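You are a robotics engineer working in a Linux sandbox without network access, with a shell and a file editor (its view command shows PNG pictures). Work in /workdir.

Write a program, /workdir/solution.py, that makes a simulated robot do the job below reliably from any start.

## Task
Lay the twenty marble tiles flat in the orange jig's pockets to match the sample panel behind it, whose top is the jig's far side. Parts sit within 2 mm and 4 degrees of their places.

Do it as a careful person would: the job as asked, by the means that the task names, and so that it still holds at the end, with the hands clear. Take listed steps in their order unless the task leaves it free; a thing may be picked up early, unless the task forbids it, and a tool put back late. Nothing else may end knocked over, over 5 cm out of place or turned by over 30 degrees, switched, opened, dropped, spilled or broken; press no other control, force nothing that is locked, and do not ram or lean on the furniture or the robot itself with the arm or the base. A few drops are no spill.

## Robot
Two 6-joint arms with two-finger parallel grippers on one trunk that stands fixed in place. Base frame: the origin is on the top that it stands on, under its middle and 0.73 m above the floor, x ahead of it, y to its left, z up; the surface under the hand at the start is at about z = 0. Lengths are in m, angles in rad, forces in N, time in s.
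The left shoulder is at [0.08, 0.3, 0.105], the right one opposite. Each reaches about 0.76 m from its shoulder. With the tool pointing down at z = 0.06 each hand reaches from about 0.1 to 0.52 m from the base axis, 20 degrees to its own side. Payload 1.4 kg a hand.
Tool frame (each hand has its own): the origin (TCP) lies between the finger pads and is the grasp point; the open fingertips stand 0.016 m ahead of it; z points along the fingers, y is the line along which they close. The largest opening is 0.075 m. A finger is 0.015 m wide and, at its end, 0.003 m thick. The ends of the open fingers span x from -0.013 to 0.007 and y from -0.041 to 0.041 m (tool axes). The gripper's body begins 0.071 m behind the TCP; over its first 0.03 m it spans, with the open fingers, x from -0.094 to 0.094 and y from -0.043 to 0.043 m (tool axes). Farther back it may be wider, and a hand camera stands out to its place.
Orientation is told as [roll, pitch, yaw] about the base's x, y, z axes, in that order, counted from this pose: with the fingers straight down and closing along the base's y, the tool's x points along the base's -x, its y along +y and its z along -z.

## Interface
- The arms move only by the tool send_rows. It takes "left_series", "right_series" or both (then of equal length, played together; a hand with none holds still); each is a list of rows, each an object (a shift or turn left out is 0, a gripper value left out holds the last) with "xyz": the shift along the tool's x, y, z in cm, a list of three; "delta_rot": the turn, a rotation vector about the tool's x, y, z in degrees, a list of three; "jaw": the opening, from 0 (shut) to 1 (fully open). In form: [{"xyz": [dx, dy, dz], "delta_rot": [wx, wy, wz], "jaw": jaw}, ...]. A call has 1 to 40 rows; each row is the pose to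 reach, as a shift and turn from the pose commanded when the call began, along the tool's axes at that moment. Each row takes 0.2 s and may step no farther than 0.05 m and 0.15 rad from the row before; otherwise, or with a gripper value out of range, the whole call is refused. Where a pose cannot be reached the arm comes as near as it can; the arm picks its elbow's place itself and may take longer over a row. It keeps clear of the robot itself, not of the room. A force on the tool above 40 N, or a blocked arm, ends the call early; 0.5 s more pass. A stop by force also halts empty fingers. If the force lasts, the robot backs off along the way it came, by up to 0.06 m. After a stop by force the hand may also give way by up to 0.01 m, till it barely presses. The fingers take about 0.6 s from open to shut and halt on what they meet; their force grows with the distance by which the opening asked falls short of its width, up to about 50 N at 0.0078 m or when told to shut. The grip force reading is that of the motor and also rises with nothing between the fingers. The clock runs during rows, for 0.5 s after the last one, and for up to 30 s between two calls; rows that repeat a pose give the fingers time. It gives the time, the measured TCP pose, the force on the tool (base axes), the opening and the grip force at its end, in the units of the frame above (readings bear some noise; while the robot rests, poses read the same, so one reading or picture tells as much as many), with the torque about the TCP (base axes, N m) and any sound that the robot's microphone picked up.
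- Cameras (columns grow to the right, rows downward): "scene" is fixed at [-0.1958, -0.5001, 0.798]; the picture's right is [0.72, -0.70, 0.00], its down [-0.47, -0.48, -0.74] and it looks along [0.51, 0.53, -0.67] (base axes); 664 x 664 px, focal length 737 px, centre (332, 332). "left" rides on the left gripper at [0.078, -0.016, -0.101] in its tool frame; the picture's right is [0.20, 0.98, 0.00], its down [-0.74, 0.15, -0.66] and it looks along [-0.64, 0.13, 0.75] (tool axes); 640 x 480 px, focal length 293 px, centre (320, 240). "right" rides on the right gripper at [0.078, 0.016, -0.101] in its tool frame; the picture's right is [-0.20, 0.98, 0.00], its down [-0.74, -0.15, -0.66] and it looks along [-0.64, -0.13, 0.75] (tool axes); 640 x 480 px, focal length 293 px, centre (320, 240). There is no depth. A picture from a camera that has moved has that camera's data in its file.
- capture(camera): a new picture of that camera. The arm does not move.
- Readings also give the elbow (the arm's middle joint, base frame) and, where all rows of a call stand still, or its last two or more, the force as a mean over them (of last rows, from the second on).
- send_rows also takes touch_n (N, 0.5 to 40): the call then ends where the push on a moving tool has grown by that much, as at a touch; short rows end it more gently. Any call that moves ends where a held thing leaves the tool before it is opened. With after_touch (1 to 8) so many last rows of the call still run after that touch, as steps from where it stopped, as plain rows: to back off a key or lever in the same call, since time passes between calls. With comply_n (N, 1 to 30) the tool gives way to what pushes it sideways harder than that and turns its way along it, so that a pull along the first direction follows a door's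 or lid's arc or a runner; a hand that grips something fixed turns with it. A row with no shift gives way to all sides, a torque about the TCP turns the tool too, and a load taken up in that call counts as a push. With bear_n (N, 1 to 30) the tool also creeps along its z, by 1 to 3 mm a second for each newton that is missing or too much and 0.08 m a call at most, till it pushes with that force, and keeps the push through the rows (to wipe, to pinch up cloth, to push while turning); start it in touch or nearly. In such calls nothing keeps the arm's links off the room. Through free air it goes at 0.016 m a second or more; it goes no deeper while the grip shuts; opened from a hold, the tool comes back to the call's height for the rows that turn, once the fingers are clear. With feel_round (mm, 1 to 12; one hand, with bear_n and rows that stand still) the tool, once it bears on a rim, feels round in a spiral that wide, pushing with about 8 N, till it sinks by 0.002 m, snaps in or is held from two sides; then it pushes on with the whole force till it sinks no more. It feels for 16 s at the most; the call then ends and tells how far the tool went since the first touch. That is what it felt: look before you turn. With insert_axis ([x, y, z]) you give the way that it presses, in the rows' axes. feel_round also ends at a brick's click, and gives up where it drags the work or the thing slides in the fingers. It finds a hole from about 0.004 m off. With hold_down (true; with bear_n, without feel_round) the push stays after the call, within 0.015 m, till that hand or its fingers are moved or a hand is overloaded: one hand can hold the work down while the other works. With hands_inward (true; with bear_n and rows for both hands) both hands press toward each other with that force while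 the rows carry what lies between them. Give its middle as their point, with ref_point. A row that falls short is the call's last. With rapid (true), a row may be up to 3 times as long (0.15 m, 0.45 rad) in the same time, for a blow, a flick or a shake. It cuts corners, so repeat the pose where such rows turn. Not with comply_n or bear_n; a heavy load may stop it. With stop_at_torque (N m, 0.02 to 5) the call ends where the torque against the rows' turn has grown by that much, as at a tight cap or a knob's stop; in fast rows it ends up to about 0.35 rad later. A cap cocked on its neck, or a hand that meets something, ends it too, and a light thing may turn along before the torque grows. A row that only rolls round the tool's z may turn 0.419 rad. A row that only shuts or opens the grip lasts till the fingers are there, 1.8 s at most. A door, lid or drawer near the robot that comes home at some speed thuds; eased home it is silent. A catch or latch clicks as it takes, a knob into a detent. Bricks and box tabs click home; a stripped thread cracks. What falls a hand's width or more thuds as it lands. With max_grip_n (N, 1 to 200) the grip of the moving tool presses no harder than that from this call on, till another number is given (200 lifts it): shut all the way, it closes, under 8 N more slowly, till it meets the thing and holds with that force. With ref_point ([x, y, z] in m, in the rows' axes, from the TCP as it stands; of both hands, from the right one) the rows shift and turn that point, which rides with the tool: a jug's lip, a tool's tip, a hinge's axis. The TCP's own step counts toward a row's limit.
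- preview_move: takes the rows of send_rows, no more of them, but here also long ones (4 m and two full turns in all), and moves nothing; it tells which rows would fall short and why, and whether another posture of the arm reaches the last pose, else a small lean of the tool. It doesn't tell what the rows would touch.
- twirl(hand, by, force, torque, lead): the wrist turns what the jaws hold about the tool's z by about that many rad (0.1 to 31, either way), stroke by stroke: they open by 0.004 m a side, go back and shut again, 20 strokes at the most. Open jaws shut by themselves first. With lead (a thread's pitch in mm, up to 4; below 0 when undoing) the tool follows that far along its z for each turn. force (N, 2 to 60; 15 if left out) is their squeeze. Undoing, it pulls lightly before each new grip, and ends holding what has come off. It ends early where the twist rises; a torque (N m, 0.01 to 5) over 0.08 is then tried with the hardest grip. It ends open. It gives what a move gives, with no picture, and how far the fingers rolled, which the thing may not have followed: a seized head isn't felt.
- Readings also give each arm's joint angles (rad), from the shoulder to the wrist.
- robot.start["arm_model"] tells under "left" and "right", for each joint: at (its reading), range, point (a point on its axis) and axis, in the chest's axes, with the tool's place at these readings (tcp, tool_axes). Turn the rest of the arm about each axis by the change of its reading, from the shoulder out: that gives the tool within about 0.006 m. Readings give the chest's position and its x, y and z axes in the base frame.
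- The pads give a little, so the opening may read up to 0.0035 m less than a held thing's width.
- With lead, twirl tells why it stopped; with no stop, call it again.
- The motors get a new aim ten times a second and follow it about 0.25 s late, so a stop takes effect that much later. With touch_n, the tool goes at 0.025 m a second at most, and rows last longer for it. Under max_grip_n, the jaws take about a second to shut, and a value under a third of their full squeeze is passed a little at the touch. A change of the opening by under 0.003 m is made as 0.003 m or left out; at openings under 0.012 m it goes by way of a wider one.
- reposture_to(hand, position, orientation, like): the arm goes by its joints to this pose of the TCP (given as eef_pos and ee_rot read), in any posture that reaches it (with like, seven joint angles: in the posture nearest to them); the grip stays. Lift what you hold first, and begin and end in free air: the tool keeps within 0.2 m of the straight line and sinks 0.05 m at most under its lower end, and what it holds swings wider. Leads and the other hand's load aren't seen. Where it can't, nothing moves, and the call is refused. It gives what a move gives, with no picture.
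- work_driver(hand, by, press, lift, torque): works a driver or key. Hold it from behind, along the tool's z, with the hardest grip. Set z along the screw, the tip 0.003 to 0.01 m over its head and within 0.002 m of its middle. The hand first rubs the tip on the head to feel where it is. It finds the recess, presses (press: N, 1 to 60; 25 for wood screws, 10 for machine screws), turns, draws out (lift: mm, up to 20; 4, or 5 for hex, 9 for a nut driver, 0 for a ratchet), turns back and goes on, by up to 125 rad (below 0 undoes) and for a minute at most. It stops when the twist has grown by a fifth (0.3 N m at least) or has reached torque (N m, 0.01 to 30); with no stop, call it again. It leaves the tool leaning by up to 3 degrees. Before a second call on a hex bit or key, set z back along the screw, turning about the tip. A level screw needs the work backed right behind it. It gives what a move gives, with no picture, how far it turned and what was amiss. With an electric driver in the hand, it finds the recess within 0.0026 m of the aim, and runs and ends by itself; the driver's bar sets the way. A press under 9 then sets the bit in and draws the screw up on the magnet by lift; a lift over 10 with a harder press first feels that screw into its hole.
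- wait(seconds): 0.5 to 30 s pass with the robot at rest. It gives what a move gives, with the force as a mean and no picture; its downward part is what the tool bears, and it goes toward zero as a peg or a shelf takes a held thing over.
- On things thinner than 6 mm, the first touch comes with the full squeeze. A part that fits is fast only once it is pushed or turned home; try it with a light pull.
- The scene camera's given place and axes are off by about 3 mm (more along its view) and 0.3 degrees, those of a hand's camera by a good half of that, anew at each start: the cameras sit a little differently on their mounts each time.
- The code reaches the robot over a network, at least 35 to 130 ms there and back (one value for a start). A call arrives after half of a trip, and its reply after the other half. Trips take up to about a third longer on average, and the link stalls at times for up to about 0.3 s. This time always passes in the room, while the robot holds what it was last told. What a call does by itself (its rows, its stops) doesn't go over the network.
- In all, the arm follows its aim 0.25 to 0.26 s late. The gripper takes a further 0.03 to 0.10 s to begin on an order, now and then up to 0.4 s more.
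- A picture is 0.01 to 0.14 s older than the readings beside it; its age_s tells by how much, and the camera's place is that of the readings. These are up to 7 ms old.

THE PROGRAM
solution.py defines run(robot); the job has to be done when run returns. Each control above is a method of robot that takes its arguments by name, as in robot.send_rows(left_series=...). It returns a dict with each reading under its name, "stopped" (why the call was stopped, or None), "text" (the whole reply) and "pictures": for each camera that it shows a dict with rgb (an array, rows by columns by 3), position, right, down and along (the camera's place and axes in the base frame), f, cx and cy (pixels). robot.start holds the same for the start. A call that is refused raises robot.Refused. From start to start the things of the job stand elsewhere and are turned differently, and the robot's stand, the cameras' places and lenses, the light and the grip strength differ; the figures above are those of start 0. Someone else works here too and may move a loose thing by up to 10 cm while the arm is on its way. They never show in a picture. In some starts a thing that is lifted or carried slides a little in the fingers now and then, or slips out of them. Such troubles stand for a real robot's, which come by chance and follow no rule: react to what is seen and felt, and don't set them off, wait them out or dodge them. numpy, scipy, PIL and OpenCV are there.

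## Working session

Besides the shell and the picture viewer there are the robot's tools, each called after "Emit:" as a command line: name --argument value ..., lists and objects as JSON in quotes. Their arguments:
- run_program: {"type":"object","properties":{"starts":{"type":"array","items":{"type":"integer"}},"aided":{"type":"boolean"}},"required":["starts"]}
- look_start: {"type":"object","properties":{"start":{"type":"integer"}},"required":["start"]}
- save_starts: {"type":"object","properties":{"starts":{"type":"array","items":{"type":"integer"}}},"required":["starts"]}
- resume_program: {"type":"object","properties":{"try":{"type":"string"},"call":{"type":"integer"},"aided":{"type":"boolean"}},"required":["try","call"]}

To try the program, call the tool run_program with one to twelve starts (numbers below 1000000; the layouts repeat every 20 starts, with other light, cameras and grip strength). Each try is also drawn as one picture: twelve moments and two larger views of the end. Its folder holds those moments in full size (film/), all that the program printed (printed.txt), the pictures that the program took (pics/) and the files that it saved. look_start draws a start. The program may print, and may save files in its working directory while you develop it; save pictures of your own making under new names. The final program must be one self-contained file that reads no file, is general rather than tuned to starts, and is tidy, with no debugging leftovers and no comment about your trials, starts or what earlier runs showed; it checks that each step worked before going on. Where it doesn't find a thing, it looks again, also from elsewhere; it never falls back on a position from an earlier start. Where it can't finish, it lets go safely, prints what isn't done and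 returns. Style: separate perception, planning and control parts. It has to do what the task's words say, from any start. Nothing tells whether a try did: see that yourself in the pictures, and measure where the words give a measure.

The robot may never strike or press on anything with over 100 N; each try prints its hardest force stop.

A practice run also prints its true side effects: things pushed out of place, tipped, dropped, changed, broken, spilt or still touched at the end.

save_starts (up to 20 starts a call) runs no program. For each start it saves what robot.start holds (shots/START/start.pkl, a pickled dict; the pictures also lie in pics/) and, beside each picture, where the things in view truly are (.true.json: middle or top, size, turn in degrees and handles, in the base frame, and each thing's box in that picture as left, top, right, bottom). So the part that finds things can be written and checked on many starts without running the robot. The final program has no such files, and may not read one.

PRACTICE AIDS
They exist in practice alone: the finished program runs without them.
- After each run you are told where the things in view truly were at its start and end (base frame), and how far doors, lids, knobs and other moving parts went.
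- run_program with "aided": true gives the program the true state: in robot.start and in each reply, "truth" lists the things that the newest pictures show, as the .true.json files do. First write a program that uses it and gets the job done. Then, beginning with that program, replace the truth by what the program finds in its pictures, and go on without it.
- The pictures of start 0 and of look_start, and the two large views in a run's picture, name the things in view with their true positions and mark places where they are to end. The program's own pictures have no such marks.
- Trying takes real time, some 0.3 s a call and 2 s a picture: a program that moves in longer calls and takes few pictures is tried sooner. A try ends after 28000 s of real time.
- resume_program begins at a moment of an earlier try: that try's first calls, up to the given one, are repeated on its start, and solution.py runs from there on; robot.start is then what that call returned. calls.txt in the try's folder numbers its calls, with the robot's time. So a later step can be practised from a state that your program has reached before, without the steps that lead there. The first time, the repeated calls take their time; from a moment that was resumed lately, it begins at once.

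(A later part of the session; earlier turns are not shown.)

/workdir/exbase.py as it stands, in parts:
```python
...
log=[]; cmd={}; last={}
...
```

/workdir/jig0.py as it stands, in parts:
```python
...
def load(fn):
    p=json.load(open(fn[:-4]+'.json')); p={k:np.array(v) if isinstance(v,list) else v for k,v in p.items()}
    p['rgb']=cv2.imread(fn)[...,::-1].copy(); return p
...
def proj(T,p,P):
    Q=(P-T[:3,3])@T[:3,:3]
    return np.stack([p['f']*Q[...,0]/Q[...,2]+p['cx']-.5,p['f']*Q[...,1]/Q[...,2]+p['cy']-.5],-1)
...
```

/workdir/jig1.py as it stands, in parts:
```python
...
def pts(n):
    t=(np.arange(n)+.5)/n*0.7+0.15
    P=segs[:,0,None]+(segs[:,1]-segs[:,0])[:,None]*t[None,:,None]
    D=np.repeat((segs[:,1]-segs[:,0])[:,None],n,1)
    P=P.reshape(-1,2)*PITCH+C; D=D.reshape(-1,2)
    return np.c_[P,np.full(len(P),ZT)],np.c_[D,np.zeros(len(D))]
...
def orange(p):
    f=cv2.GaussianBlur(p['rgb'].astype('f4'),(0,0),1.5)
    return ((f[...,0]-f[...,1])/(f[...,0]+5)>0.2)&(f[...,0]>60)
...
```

```bash
cd /workdir; ls runs/005_start17/pics | grep png; cat > kin.py <<'E'
import numpy as np
from scipy.spatial.transform import Rotation as Rot
R0=np.diag([-1.,1,-1])
def ori(rpy): return Rot.from_euler('xyz',rpy).as_matrix()@R0
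def ik(side,p,R):
    """angles in a side-free convention: q1 about +z, q5 about +x, q6 about +z"""
    b=np.array([0.06,0.3 if side=='left' else -0.3,0.105])
    W=p-0.044*R[:,0]-0.1662*R[:,2]-b
    q1=np.arctan2(W[1],W[0]); r=np.hypot(W[0],W[1])-0.02
    M=Rot.from_euler('z',-q1).as_matrix()@R@R0.T
    ph,q5,q6=Rot.from_matrix(M).as_euler('YXZ')
    x=r+0.074*np.sin(ph); z=W[2]+0.074*np.cos(ph)
    a,c=0.264,np.hypot(.245,.06); d=np.hypot(x,z)
    q2=np.arctan2(x,z)-np.arccos((a*a+d*d-c*c)/(2*a*d))
    q3=np.pi-np.arccos((a*a+c*c-d*d)/(2*a*c))+np.arctan2(.06,.245)
    q4=ph+np.pi-q2-q3
    return np.array([q1,q2,q3,q4,q5,q6])
E
cat > jerr.py <<'E'
import pickle,sys,numpy as np
from kin import *
np.set_printoptions(precision=1,suppress=True,linewidth=200,floatmode='fixed',sign=' ')
prev=None
for tag,S,c,r in pickle.load(open(sys.argv[1]+'/log.pkl','rb')):
    if 'time' not in r or S!='left': continue
    p=np.array(r[S+'_eef_pos']); R=ori(r[S+'_ee_rot'])
    q=ik(S,p,R); qc=ik(S,*c); j=np.array(r[S+'_joint angles'])[[0,1,3,4,5,6]]; j[0]*=-1; j[4]-=np.pi/2
    if prev is not None: print(f"{tag if isinstance(tag,str) else tag[0]:6s}",'dcmd',(qc-prev[0])*1e3,'dq',(j-prev[1])*1e3,'err',(j-qc)*1e3, 'chk',abs(q-j).max().round(3))
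    prev=(qc,j)
E
python3 jerr.py runs/005_start17 | head -70; python3 -c "
import cv2,numpy as np,glob
I=[cv2.resize(cv2.imread(f)[130:400,170:470],None,fx=2.2,fy=2.2,interpolation=cv2.INTER_CUBIC) for f in sorted(glob.glob('runs/005_start17/pics/*right.png'))[1:]]
cv2.imwrite('v/a.png',np.hstack(I))"
```

```text
000_left.png
000_right.png
000_scene.png
117_right.png
119_right.png
122_right.png
wait   dcmd [ 0.0  0.0  0.0  0.0  0.0  0.0] dq [ 1.0  0.0  7.0  0.0  0.0  0.0] err [-5.8 -2.9  0.6 -1.3 -3.8 -3.2] chk 0.001
wait   dcmd [ 0.0  0.0  0.0  0.0  0.0  0.0] dq [ 0.0  0.0  0.0  0.0  0.0  0.0] err [-5.8 -2.9  0.6 -1.3 -3.8 -3.2] chk 0.001
wait   dcmd [ 0.0  0.0  0.0  0.0  0.0  0.0] dq [ 0.0  0.0  0.0  0.0  0.0  0.0] err [-5.8 -2.9  0.6 -1.3 -3.8 -3.2] chk 0.001
wait   dcmd [ 0.0  0.0  0.0  0.0  0.0  0.0] dq [ 0.0  0.0  0.0  0.0  0.0  0.0] err [-5.8 -2.9  0.6 -1.3 -3.8 -3.2] chk 0.001
wait   dcmd [ 0.0  0.0  0.0  0.0  0.0  0.0] dq [ 0.0  0.0  0.0  0.0  0.0  0.0] err [-5.8 -2.9  0.6 -1.3 -3.8 -3.2] chk 0.001
wait   dcmd [ 0.0  0.0  0.0  0.0  0.0  0.0] dq [ 0.0  0.0  0.0  0.0  0.0  0.0] err [-5.8 -2.9  0.6 -1.3 -3.8 -3.2] chk 0.001
still  dcmd [ 0.0  0.0  0.0  0.0  0.0  0.0] dq [ 0.0  0.0  0.0  0.0  0.0  0.0] err [-5.8 -2.9  0.6 -1.3 -3.8 -3.2] chk 0.001
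still  dcmd [ 0.0  0.0  0.0  0.0  0.0  0.0] dq [ 2.0  0.0  0.0  0.0  0.0  0.0] err [-3.8 -2.9  0.6 -1.3 -3.8 -3.2] chk 0.001
still  dcmd [ 0.0  0.0  0.0  0.0  0.0  0.0] dq [ 0.0  0.0  0.0  0.0  0.0  0.0] err [-3.8 -2.9  0.6 -1.3 -3.8 -3.2] chk 0.001
still  dcmd [ 0.0  0.0  0.0  0.0  0.0  0.0] dq [ 0.0  0.0  0.0  0.0  0.0  0.0] err [-3.8 -2.9  0.6 -1.3 -3.8 -3.2] chk 0.001
go     dcmd [  11.4   79.8 -130.3   50.4    0.0  -11.4] dq [  14.0   78.0 -129.0   52.0    0.0   -7.0] err [-1.2 -4.7  1.8  0.3 -3.8  1.2] chk 0.003
wait   dcmd [ 0.0  0.0  0.0  0.0  0.0  0.0] dq [ 0.0 -1.0  0.0 -2.0  0.0  0.0] err [-1.2 -5.7  1.8 -1.7 -3.8  1.2] chk 0.002
wait   dcmd [ 0.0  0.0  0.0  0.0  0.0  0.0] dq [ 0.0  0.0  0.0  0.0  0.0  0.0] err [-1.2 -5.7  1.8 -1.7 -3.8  1.2] chk 0.001
corr   dcmd [ 1.3  5.6 -3.3  0.9  3.8 -1.3] dq [-2.0  7.0 -3.0  0.0  4.0 -2.0] err [-4.4 -4.4  2.2 -2.6 -3.6  0.4] chk 0.001
corr   dcmd [ 3.3 -0.4  0.5  1.4 -1.3 -0.3] dq [ 6.0  0.0 -2.0  0.0  0.0 -2.0] err [-1.7 -4.0 -0.4 -4.0 -2.3 -1.3] chk 0.001
corr   dcmd [-2.2 -0.8  2.9  0.8  0.2  2.2] dq [-2.0  1.0 -2.0  9.0  0.0  0.0] err [-1.5 -2.1 -5.3  4.3 -2.6 -3.5] chk 0.002
corr   dcmd [-1.3 -2.0  3.1 -8.2 -0.6  1.3] dq [  0.0   0.0   5.0 -12.0   0.0   0.0] err [-0.2 -0.2 -3.4  0.4 -2.0 -4.8] chk 0.001
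corr   dcmd [-0.6 -2.6 -0.6  5.4 -0.5  2.6] dq [ 0.0 -1.0  7.0 -2.0  0.0  4.0] err [ 0.4  1.4  4.2 -6.9 -1.4 -3.4] chk 0.001
corr   dcmd [-0.3 -1.0 -7.8  7.3  1.3 -0.7] dq [ 0.0  1.0  0.0  2.0  0.0  0.0] err [  0.7   3.5  12.1 -12.3  -2.7  -2.7] chk 0.001
down   dcmd [  0.0   1.2   9.9 -11.2   0.0   0.0] dq [ 0.0  0.0  0.0 -4.0  0.0  0.0] err [ 0.7  2.2  2.1 -5.1 -2.7 -2.7] chk 0.002
down   dcmd [  0.0   1.4   9.7 -11.1   0.0   0.0] dq [  0.0  -1.0  13.0 -10.0   0.0   0.0] err [ 0.7 -0.1  5.4 -4.1 -2.7 -2.7] chk 0.001
down   dcmd [  0.0   1.5   9.5 -11.0   0.0   0.0] dq [ -2.0   0.0   8.0 -10.0   0.0   2.0] err [-1.3 -1.6  3.9 -3.1 -2.7 -0.7] chk 0.002
down   dcmd [  0.0   1.6   9.3 -10.9   0.0   0.0] dq [  0.0   0.0  11.0 -11.0   0.0   0.0] err [-1.3 -3.3  5.6 -3.1 -2.7 -0.7] chk 0.002
down   dcmd [  0.0   1.8   9.1 -10.8   0.0   0.0] dq [ 2.0  0.0  7.0 -9.0  0.0  0.0] err [ 0.7 -5.1  3.6 -1.3 -2.7 -0.7] chk 0.001
go     dcmd [ 119.7  -86.6   64.5   21.0   -2.9 -123.7] dq [ 117.0  -70.0   50.0   26.0    2.0 -121.0] err [ -2.0  11.6 -10.9   3.7   2.2   2.0] chk 0.002
wait   dcmd [ 0.0  0.0  0.0  0.0  0.0  0.0] dq [ 0.0  0.0  0.0  0.0  0.0  0.0] err [ -2.0  11.6 -10.9   3.7   2.2   2.0] chk 0.003
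wait   dcmd [ 0.0  0.0  0.0  0.0  0.0  0.0] dq [ 0.0  0.0  0.0  0.0  0.0  0.0] err [ -2.0  11.6 -10.9   3.7   2.2   2.0] chk 0.004
corr   dcmd [  3.2 -10.1   7.2  -1.7  -1.7  -3.2] dq [  3.0 -16.0  16.0  -6.0  -4.0  -3.0] err [-2.2  5.7 -2.1 -0.5 -0.1  2.1] chk 0.0
corr   dcmd [-0.7  4.2 -5.3  2.2  1.7  0.7] dq [-1.0  2.0 -2.0  1.0  0.0  0.0] err [-2.5  3.5  1.2 -1.7 -1.8  1.5] chk 0.002
corr   dcmd [ 0.3  3.6 -4.8  2.2  1.7  1.7] dq [ 1.0  0.0 -5.0  4.0  0.0  0.0] err [-1.7 -0.1  1.0  0.1 -3.4 -0.3] chk 0.001
corr   dcmd [-1.0  2.0  1.3 -2.3  1.7  1.0] dq [ 0.0 -2.0  4.0 -4.0  0.0  0.0] err [-0.7 -4.2  3.7 -1.7 -5.1 -1.3] chk 0.001
corr   dcmd [-1.4  3.0 -1.1  0.9  0.6  1.4] dq [-1.0  2.0  0.0  0.0  0.0  0.0] err [-0.3 -5.2  4.8 -2.5 -5.7 -2.7] chk 0.001
corr   dcmd [-0.2  3.1 -2.1  1.7  0.6  2.2] dq [ 1.0  7.0 -7.0  7.0  5.0  5.0] err [ 0.9 -1.4 -0.1  2.8 -1.3  0.1] chk 0.002
down   dcmd [  0.0   1.6   9.5 -11.1   0.0   0.0] dq [-1.0  2.0  5.0 -8.0  0.0  0.0] err [-0.1 -0.9 -4.6  5.8 -1.3  0.1] chk 0.002
down   dcmd [  0.0   1.7   9.3 -11.0   0.0   0.0] dq [  0.0   0.0   9.0 -13.0   0.0   0.0] err [-0.1 -2.7 -4.9  3.8 -1.3  0.1] chk 0.001
down   dcmd [  0.0   1.8   9.1 -10.9   0.0   0.0] dq [  0.0   0.0  10.0 -10.0   0.0   0.0] err [-0.1 -4.5 -4.0  4.8 -1.3  0.1] chk 0.001
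down   dcmd [  0.0   2.0   8.9 -10.9   0.0   0.0] dq [-2.0  5.0  5.0 -7.0  0.0  0.0] err [-2.1 -1.5 -7.9  8.7 -1.3  0.1] chk 0.003
down   dcmd [  0.0   2.1   8.7 -10.8   0.0   0.0] dq [  2.0   0.0  13.0 -16.0   0.0   0.0] err [-0.1 -3.6 -3.6  3.5 -1.3  0.1] chk 0.002
go     dcmd [ -67.9   30.0 -125.9   91.7   -4.5   63.9] dq [ -67.0   37.0 -131.0   93.0    0.0   66.0] err [ 0.8  3.4 -8.8  4.8  3.2  2.2] chk 0.001
wait   dcmd [ 0.0  0.0  0.0  0.0  0.0  0.0] dq [-2.0  0.0  0.0 -2.0  0.0  0.0] err [-1.2  3.4 -8.8  2.8  3.2  2.2] chk 0.002
wait   dcmd [ 0.0  0.0  0.0  0.0  0.0  0.0] dq [ 0.0  0.0  0.0  0.0  0.0  0.0] err [-1.2  3.4 -8.8  2.8  3.2  2.2] chk 0.002
corr   dcmd [ 0.8 -2.0  6.4 -2.0 -1.8 -2.8] dq [ 0.0  0.0 10.0 -5.0  0.0  0.0] err [-2.0  5.4 -5.1 -0.3  5.0  5.0] chk 0.001
corr   dcmd [ 1.6 -2.7 -1.0  1.3 -3.2 -1.6] dq [ 2.0  0.0  0.0  1.0 -7.0 -1.0] err [-1.6  8.1 -4.2 -0.6  1.2  5.6] chk 0.002
corr   dcmd [-1.8 -1.3 -3.1  2.5  4.0  0.8] dq [ 0.0  0.0  0.0  2.0  0.0  0.0] err [ 0.2  9.5 -1.0 -1.0 -2.8  4.8] chk 0.002
corr   dcmd [-1.2 -1.4 -1.6 -1.0  3.0  0.2] dq [-2.0  0.0 -5.0  5.0  4.0 -6.0] err [-0.6 10.9 -4.4  4.9 -1.8 -1.4] chk 0.001
corr   dcmd [ 0.7 -2.9  5.2 -5.9  0.2  5.3] dq [-1.0 -4.0  3.0 -7.0  0.0  6.0] err [-2.3  9.8 -6.6  3.8 -2.1 -0.7] chk 0.001
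corr   dcmd [ 1.6  1.1  0.5  2.0 -0.2 -1.5] dq [ 3.0  0.0  2.0 -1.0  2.0  0.0] err [-0.8  8.7 -5.1  0.8  0.2  0.8] chk 0.001
down   dcmd [  0.0   1.1  10.2 -11.3   0.0   0.0] dq [ 0.0 -5.0 16.0 -9.0  0.0  0.0] err [-0.8  2.6  0.7  3.1  0.2  0.8] chk 0.003
down   dcmd [  0.0   1.2  10.0 -11.2   0.0   0.0] dq [  0.0   0.0   7.0 -12.0   0.0   0.0] err [-0.8  1.4 -2.3  2.3  0.2  0.8] chk 0.001
down   dcmd [  0.0   1.3   9.8 -11.1   0.0   0.0] dq [ 0.0  0.0  7.0 -9.0  0.0  0.0] err [-0.8  0.0 -5.1  4.4  0.2  0.8] chk 0.001
down   dcmd [  0.0   1.5   9.6 -11.1   0.0   0.0] dq [  2.0   0.0  14.0 -14.0   0.0   0.0] err [ 1.2 -1.5 -0.7  1.5  0.2  0.8] chk 0.001
down   dcmd [  0.0   1.6   9.4 -11.0   0.0   0.0] dq [ -2.0   0.0   5.0 -10.0   0.0   0.0] err [-0.8 -3.1 -5.0  2.5  0.2  0.8] chk 0.002
go     dcmd [ -229.2  -256.0   369.3  -107.4    -2.0 -1342.8] dq [ -223.0  -244.0   372.0  -110.0    -4.0 -1346.0] err [ 5.4  8.9 -2.4 -0.1 -1.8 -2.4] chk 0.001
wait   dcmd [ 0.0  0.0  0.0  0.0  0.0  0.0] dq [ 0.0  0.0  0.0  0.0  0.0  0.0] err [ 5.4  8.9 -2.4 -0.1 -1.8 -2.4] chk 0.001
wait   dcmd [ 0.0  0.0  0.0  0.0  0.0  0.0] dq [ 0.0  0.0  0.0  0.0  0.0  0.0] err [ 5.4  8.9 -2.4 -0.1 -1.8 -2.4] chk 0.001
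corr   dcmd [-6.1 -8.5  2.0  0.9  1.9  3.1] dq [ -7.0 -14.0   3.0   0.0   2.0   0.0] err [ 4.5  3.4 -1.4 -1.0 -1.7 -5.5] chk 0.001
corr   dcmd [ 2.5  4.2 -0.5  0.5 -0.4  1.5] dq [ 0.0  0.0  5.0 -2.0  2.0  7.0] err [ 2.0 -0.8  4.1 -3.6  0.6  0.0] chk 0.003
corr   dcmd [ 1.2  6.9 -8.5  4.4 -0.3 -4.2] dq [ 3.0  1.0 -8.0  3.0  0.0 -7.0] err [ 3.8 -6.7  4.6 -5.0  0.9 -2.8] chk 0.002
corr   dcmd [-1.7  2.5  2.7 -2.5 -1.7  2.7] dq [-5.0  2.0  1.0 -1.0  0.0  0.0] err [ 0.5 -7.2  2.9 -3.5  2.6 -5.5] chk 0.002
corr   dcmd [ 3.0  4.0  0.4 -0.3 -1.8  1.0] dq [ 5.0  5.0 -1.0  1.0 -4.0  2.0] err [ 2.5 -6.2  1.5 -2.2  0.4 -4.5] chk 0.002
corr   dcmd [-1.5 -2.7  1.6  0.5  0.8 -1.5] dq [-1.0  0.0  1.0  0.0  0.0  1.0] err [ 3.0 -3.5  0.9 -2.7 -0.4 -2.0] chk 0.001
down   dcmd [  0.0   2.9   8.3 -11.2   0.0   0.0] dq [ -2.0   0.0  11.0 -14.0   0.0   0.0] err [ 1.0 -6.4  3.7 -5.5 -0.4 -2.0] chk 0.001
down   dcmd [  0.0   3.0   8.1 -11.1   0.0   0.0] dq [  2.0   2.0   7.0 -10.0   0.0   0.0] err [ 3.0 -7.4  2.5 -4.4 -0.4 -2.0] chk 0.002
down   dcmd [  0.0   3.1   8.0 -11.1   0.0   0.0] dq [-2.0  2.0  7.0 -9.0  0.0  0.0] err [ 1.0 -8.5  1.5 -2.3 -0.4 -2.0] chk 0.001
down   dcmd [  0.0   3.2   7.8 -11.1   0.0   0.0] dq [ -2.0   3.0   7.0 -10.0   0.0   0.0] err [-1.0 -8.8  0.7 -1.2 -0.4 -2.0] chk 0.002
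down   dcmd [  0.0   3.4   7.7 -11.1   0.0   0.0] dq [ 0.0  2.0  7.0 -9.0  0.0  0.0] err [ -1.0 -10.1  -0.0   0.8  -0.4  -2.0] chk 0.002
go     dcmd [ 177.2  321.7 -599.8  270.4    1.4 1392.8] dq [ 173.0  323.0 -592.0  264.0    0.0 1391.0] err [-5.3 -8.8  7.8 -5.6 -1.8 -3.7] chk 0.002
wait   dcmd [ 0.0  0.0  0.0  0.0  0.0  0.0] dq [ 0.0  0.0  0.0  0.0  0.0  0.0] err [-5.3 -8.8  7.8 -5.6 -1.8 -3.7] chk 0.002
wait   dcmd [ 0.0  0.0  0.0  0.0  0.0  0.0] dq [ 0.0  0.0  0.0  0.0  0.0  0.0] err [-5.3 -8.8  7.8 -5.6 -1.8 -3.7] chk 0.002
corr   dcmd [ 6.2  7.5 -5.6  5.1  0.6  1.9] dq [  9.0  12.0 -14.0   8.0   2.0   4.0] err [-2.4 -4.4 -0.6 -2.6 -0.4 -1.6] chk 0.001
```

View /workdir/v/a.png

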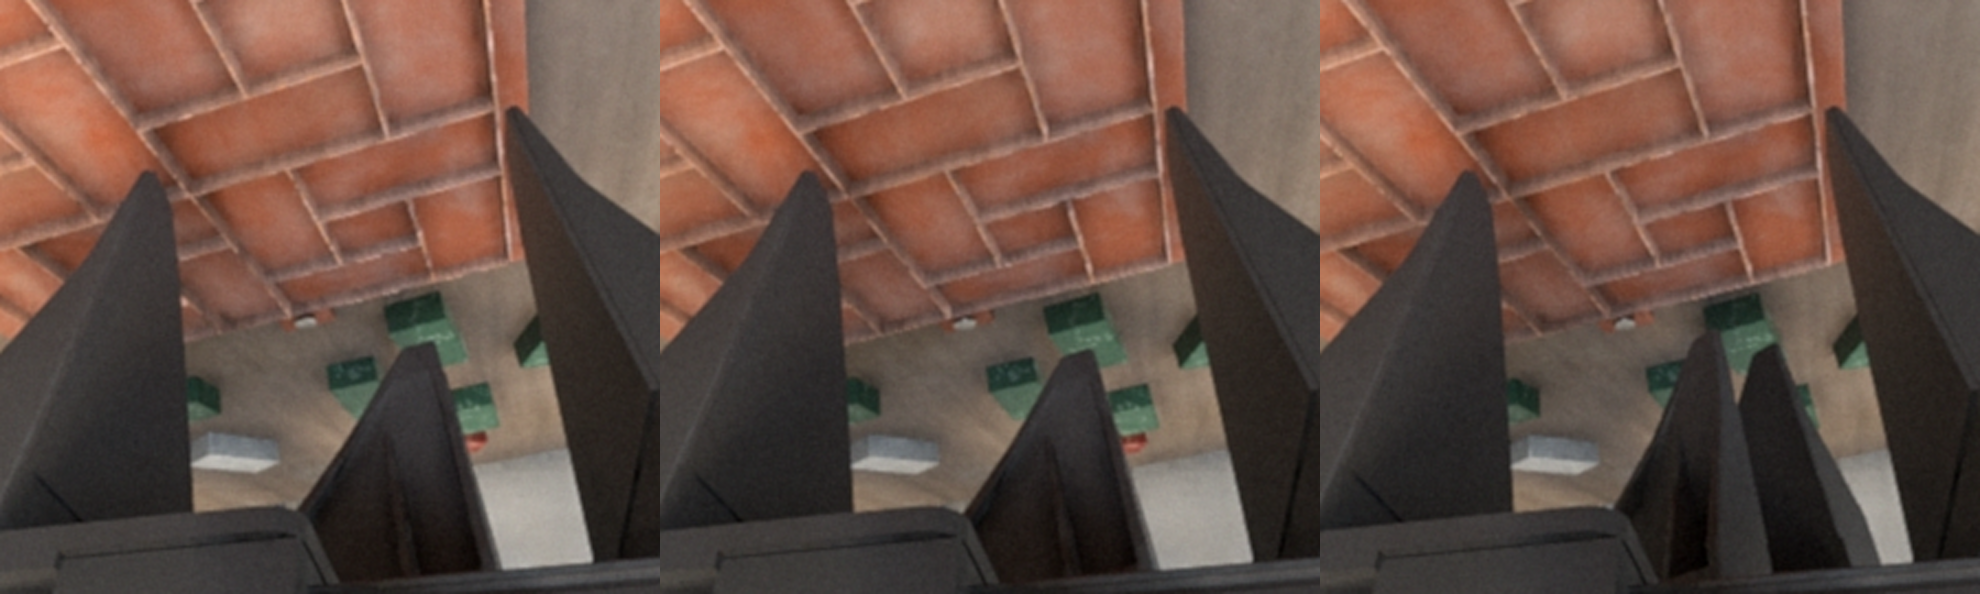

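```bash
cd /workdir; python3 -c "
import pickle, numpy as np, cv2
ims=[]
for s in range(20):
    d=pickle.load(open(f'shots/{s}/start.pkl','rb'))
    im=d['pictures']['right' if s%2 else 'left']['rgb'][:330,:,::-1].copy()
    im=cv2.resize(im,None,fx=.77,fy=.77,interpolation=cv2.INTER_AREA)
    cv2.putText(im,str(s),(10,30),0,1,(0,255,255),2); ims.append(im)
cv2.imwrite('v/a.png',np.vstack([np.hstack(ims[i:i+4]) for i in range(0,20,4)]))
"
cat > jig2.py <<'E'
from jig1 import *
out=pickle.load(open('fit004.pkl','rb'))
# profiles across ribs, in mm on the rib-top plane, binned by viewing slope
fn,T0,T,res,m,n,Pk=out[-2]
acc={}
for fn,T0,T,*_ in out[50:]:
    p=load(fn); g=p['rgb'].astype('f4')
    P,D=pts(4); N=np.c_[-D[:,1],D[:,0],D[:,2]]
    v=P-T[:3,3]; N*=np.sign((v*N).sum(1))[:,None]; slope=(v*N).sum(1)/-v[:,2]
    s=np.arange(-8,8.01,.2)*1e-3
    uv=proj(T,p,P[:,None]+N[:,None]*s[None,:,None]); 
    om=cv2.erode(cv2.morphologyEx(orange(p).astype('u1'),cv2.MORPH_CLOSE,np.ones((7,7))),np.ones((3,3)))
    ok=(map_coordinates(om,[uv[...,1],uv[...,0]],order=0)>0).all(1)&(np.linalg.norm(v,axis=1)<0.17)
    pr=map_coordinates(g.mean(2),[uv[...,1],uv[...,0]],order=1)
    for a,b in zip(slope[ok],pr[ok]): acc.setdefault(int(a*10),[]).append(b/np.median(b))
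img=np.full((900,1620,3),255,np.uint8)
for x in range(0,17): cv2.line(img,(x*100,0),(x*100,900),(200,200,200) if x!=8 else (0,0,0))
for k in sorted(acc):
    if len(acc[k])<20: continue
    m=np.mean(acc[k],0); print(k,len(acc[k]))
    cv2.polylines(img,[np.c_[np.arange(len(m))*20,800-k*70-(m-1)*300].astype(int)],False,(k*25,0,255-k*25),2)
cv2.imwrite('v/b.png',img)
E
python3 jig2.py
```

```text
0 244
1 287
2 365
3 261
4 343
5 261
6 175
7 167
8 24
10 25
```

View /workdir/v/a.png

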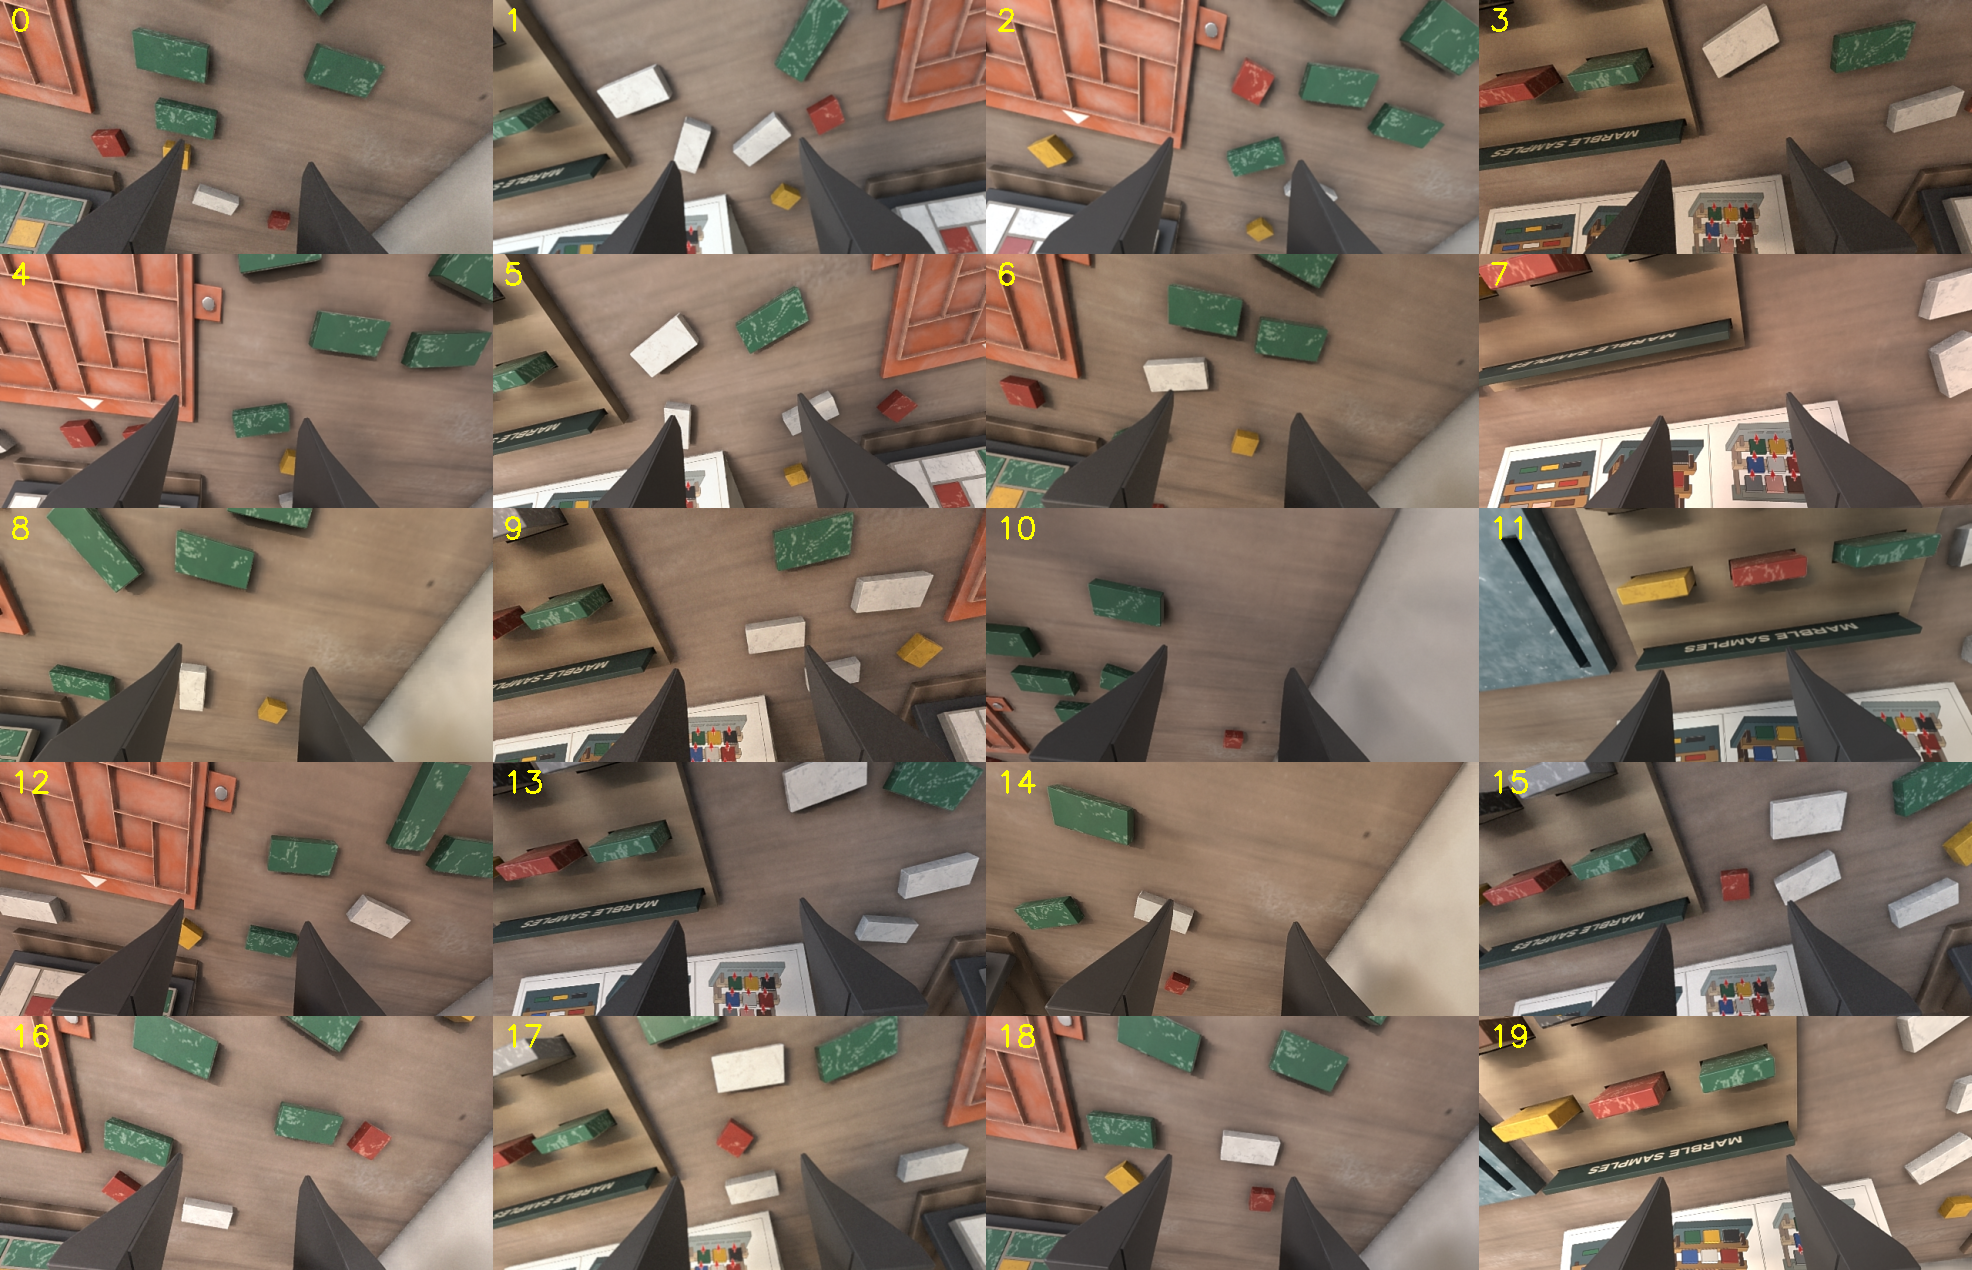

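View /workdir/v/b.png

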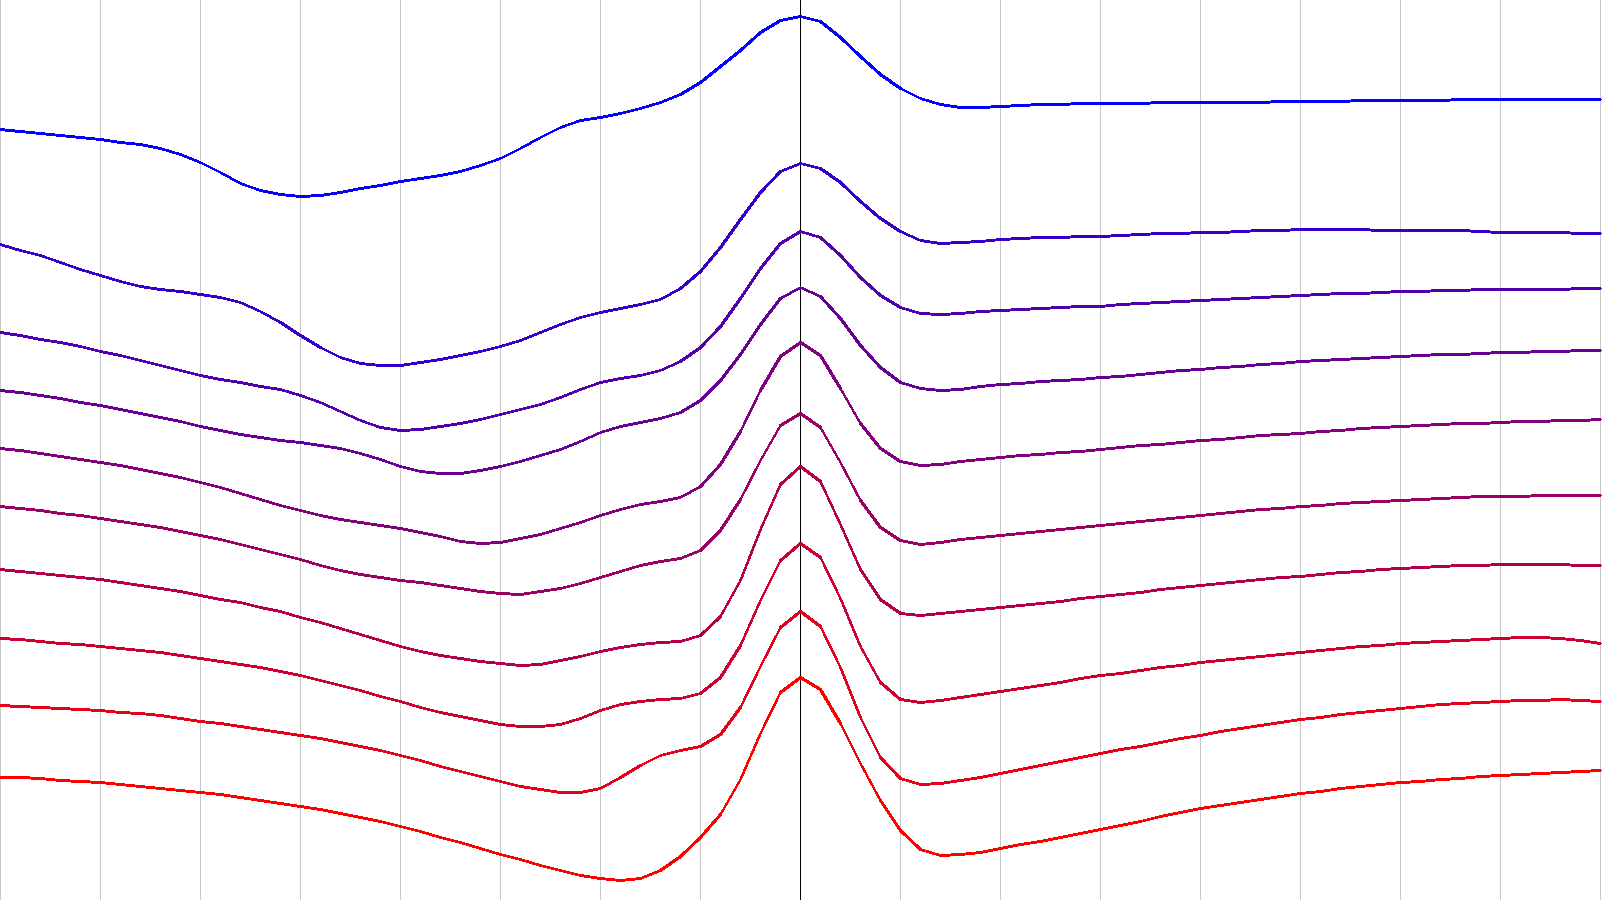

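```bash
cd /workdir; python3 -c "
import pickle, numpy as np, cv2, json
ims=[]
for s in [8,14,2,16]:
    d=pickle.load(open(f'shots/{s}/start.pkl','rb'))
    im=d['pictures']['left']['rgb'][...,::-1]
    g=(np.clip(im/255.*1.4,0,1)**0.7*255).astype('u1')
    for (u,v) in [(195,170),(375,200)]:
        a=cv2.resize(g[v:v+60,u:u+60],None,fx=8,fy=8,interpolation=cv2.INTER_CUBIC)
        for k in range(0,60,10): cv2.line(a,(k*8,0),(k*8,6),(0,0,255)); cv2.line(a,(0,k*8),(6,k*8),(0,0,255))
        ims.append(a)
cv2.imwrite('v/a.png',np.vstack([np.hstack(ims[i:i+4]) for i in range(0,8,4)]))
d=pickle.load(open('shots/14/start.pkl','rb'))
im=d['pictures']['left']['rgb'][...,::-1]
g=(np.clip(im/255.*1.4,0,1)**0.7*255).astype('u1')
a=cv2.resize(g[160:],None,fx=3,fy=3,interpolation=cv2.INTER_CUBIC)
for k in range(0,640,20): cv2.putText(a,str(k),(k*3,12),0,.4,(0,0,255)); cv2.line(a,(k*3,0),(k*3,20),(0,0,255))
for k in range(160,480,20): cv2.putText(a,str(k),(0,(k-160)*3),0,.4,(0,0,255)); cv2.line(a,(0,(k-160)*3),(30,(k-160)*3),(0,0,255))
cv2.imwrite('v/b.png',a)
for s in range(20):
    print(s,set(tuple(t['foot_top_z']) for t in json.load(open(f'shots/{s}/pics/000_scene.true.json'))['things']),end=' ')
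"
```

```text
0 {(0.0, 0.015)} 1 {(0.0, 0.015)} 2 {(0.0, 0.015)} 3 {(0.0, 0.015)} 4 {(0.0, 0.015)} 5 {(0.0, 0.015)} 6 {(0.0, 0.015)} 7 {(0.0, 0.015)} 8 {(0.0, 0.015)} 9 {(0.0, 0.015)} 10 {(0.0, 0.015)} 11 {(0.0, 0.015)} 12 {(0.0, 0.015)} 13 {(0.0, 0.015)} 14 {(0.0, 0.015)} 15 {(0.0, 0.015)} 16 {(0.0, 0.015)} 17 {(0.0, 0.015)} 18 {(0.0, 0.015)} 19 {(0.0, 0.015)} 
```

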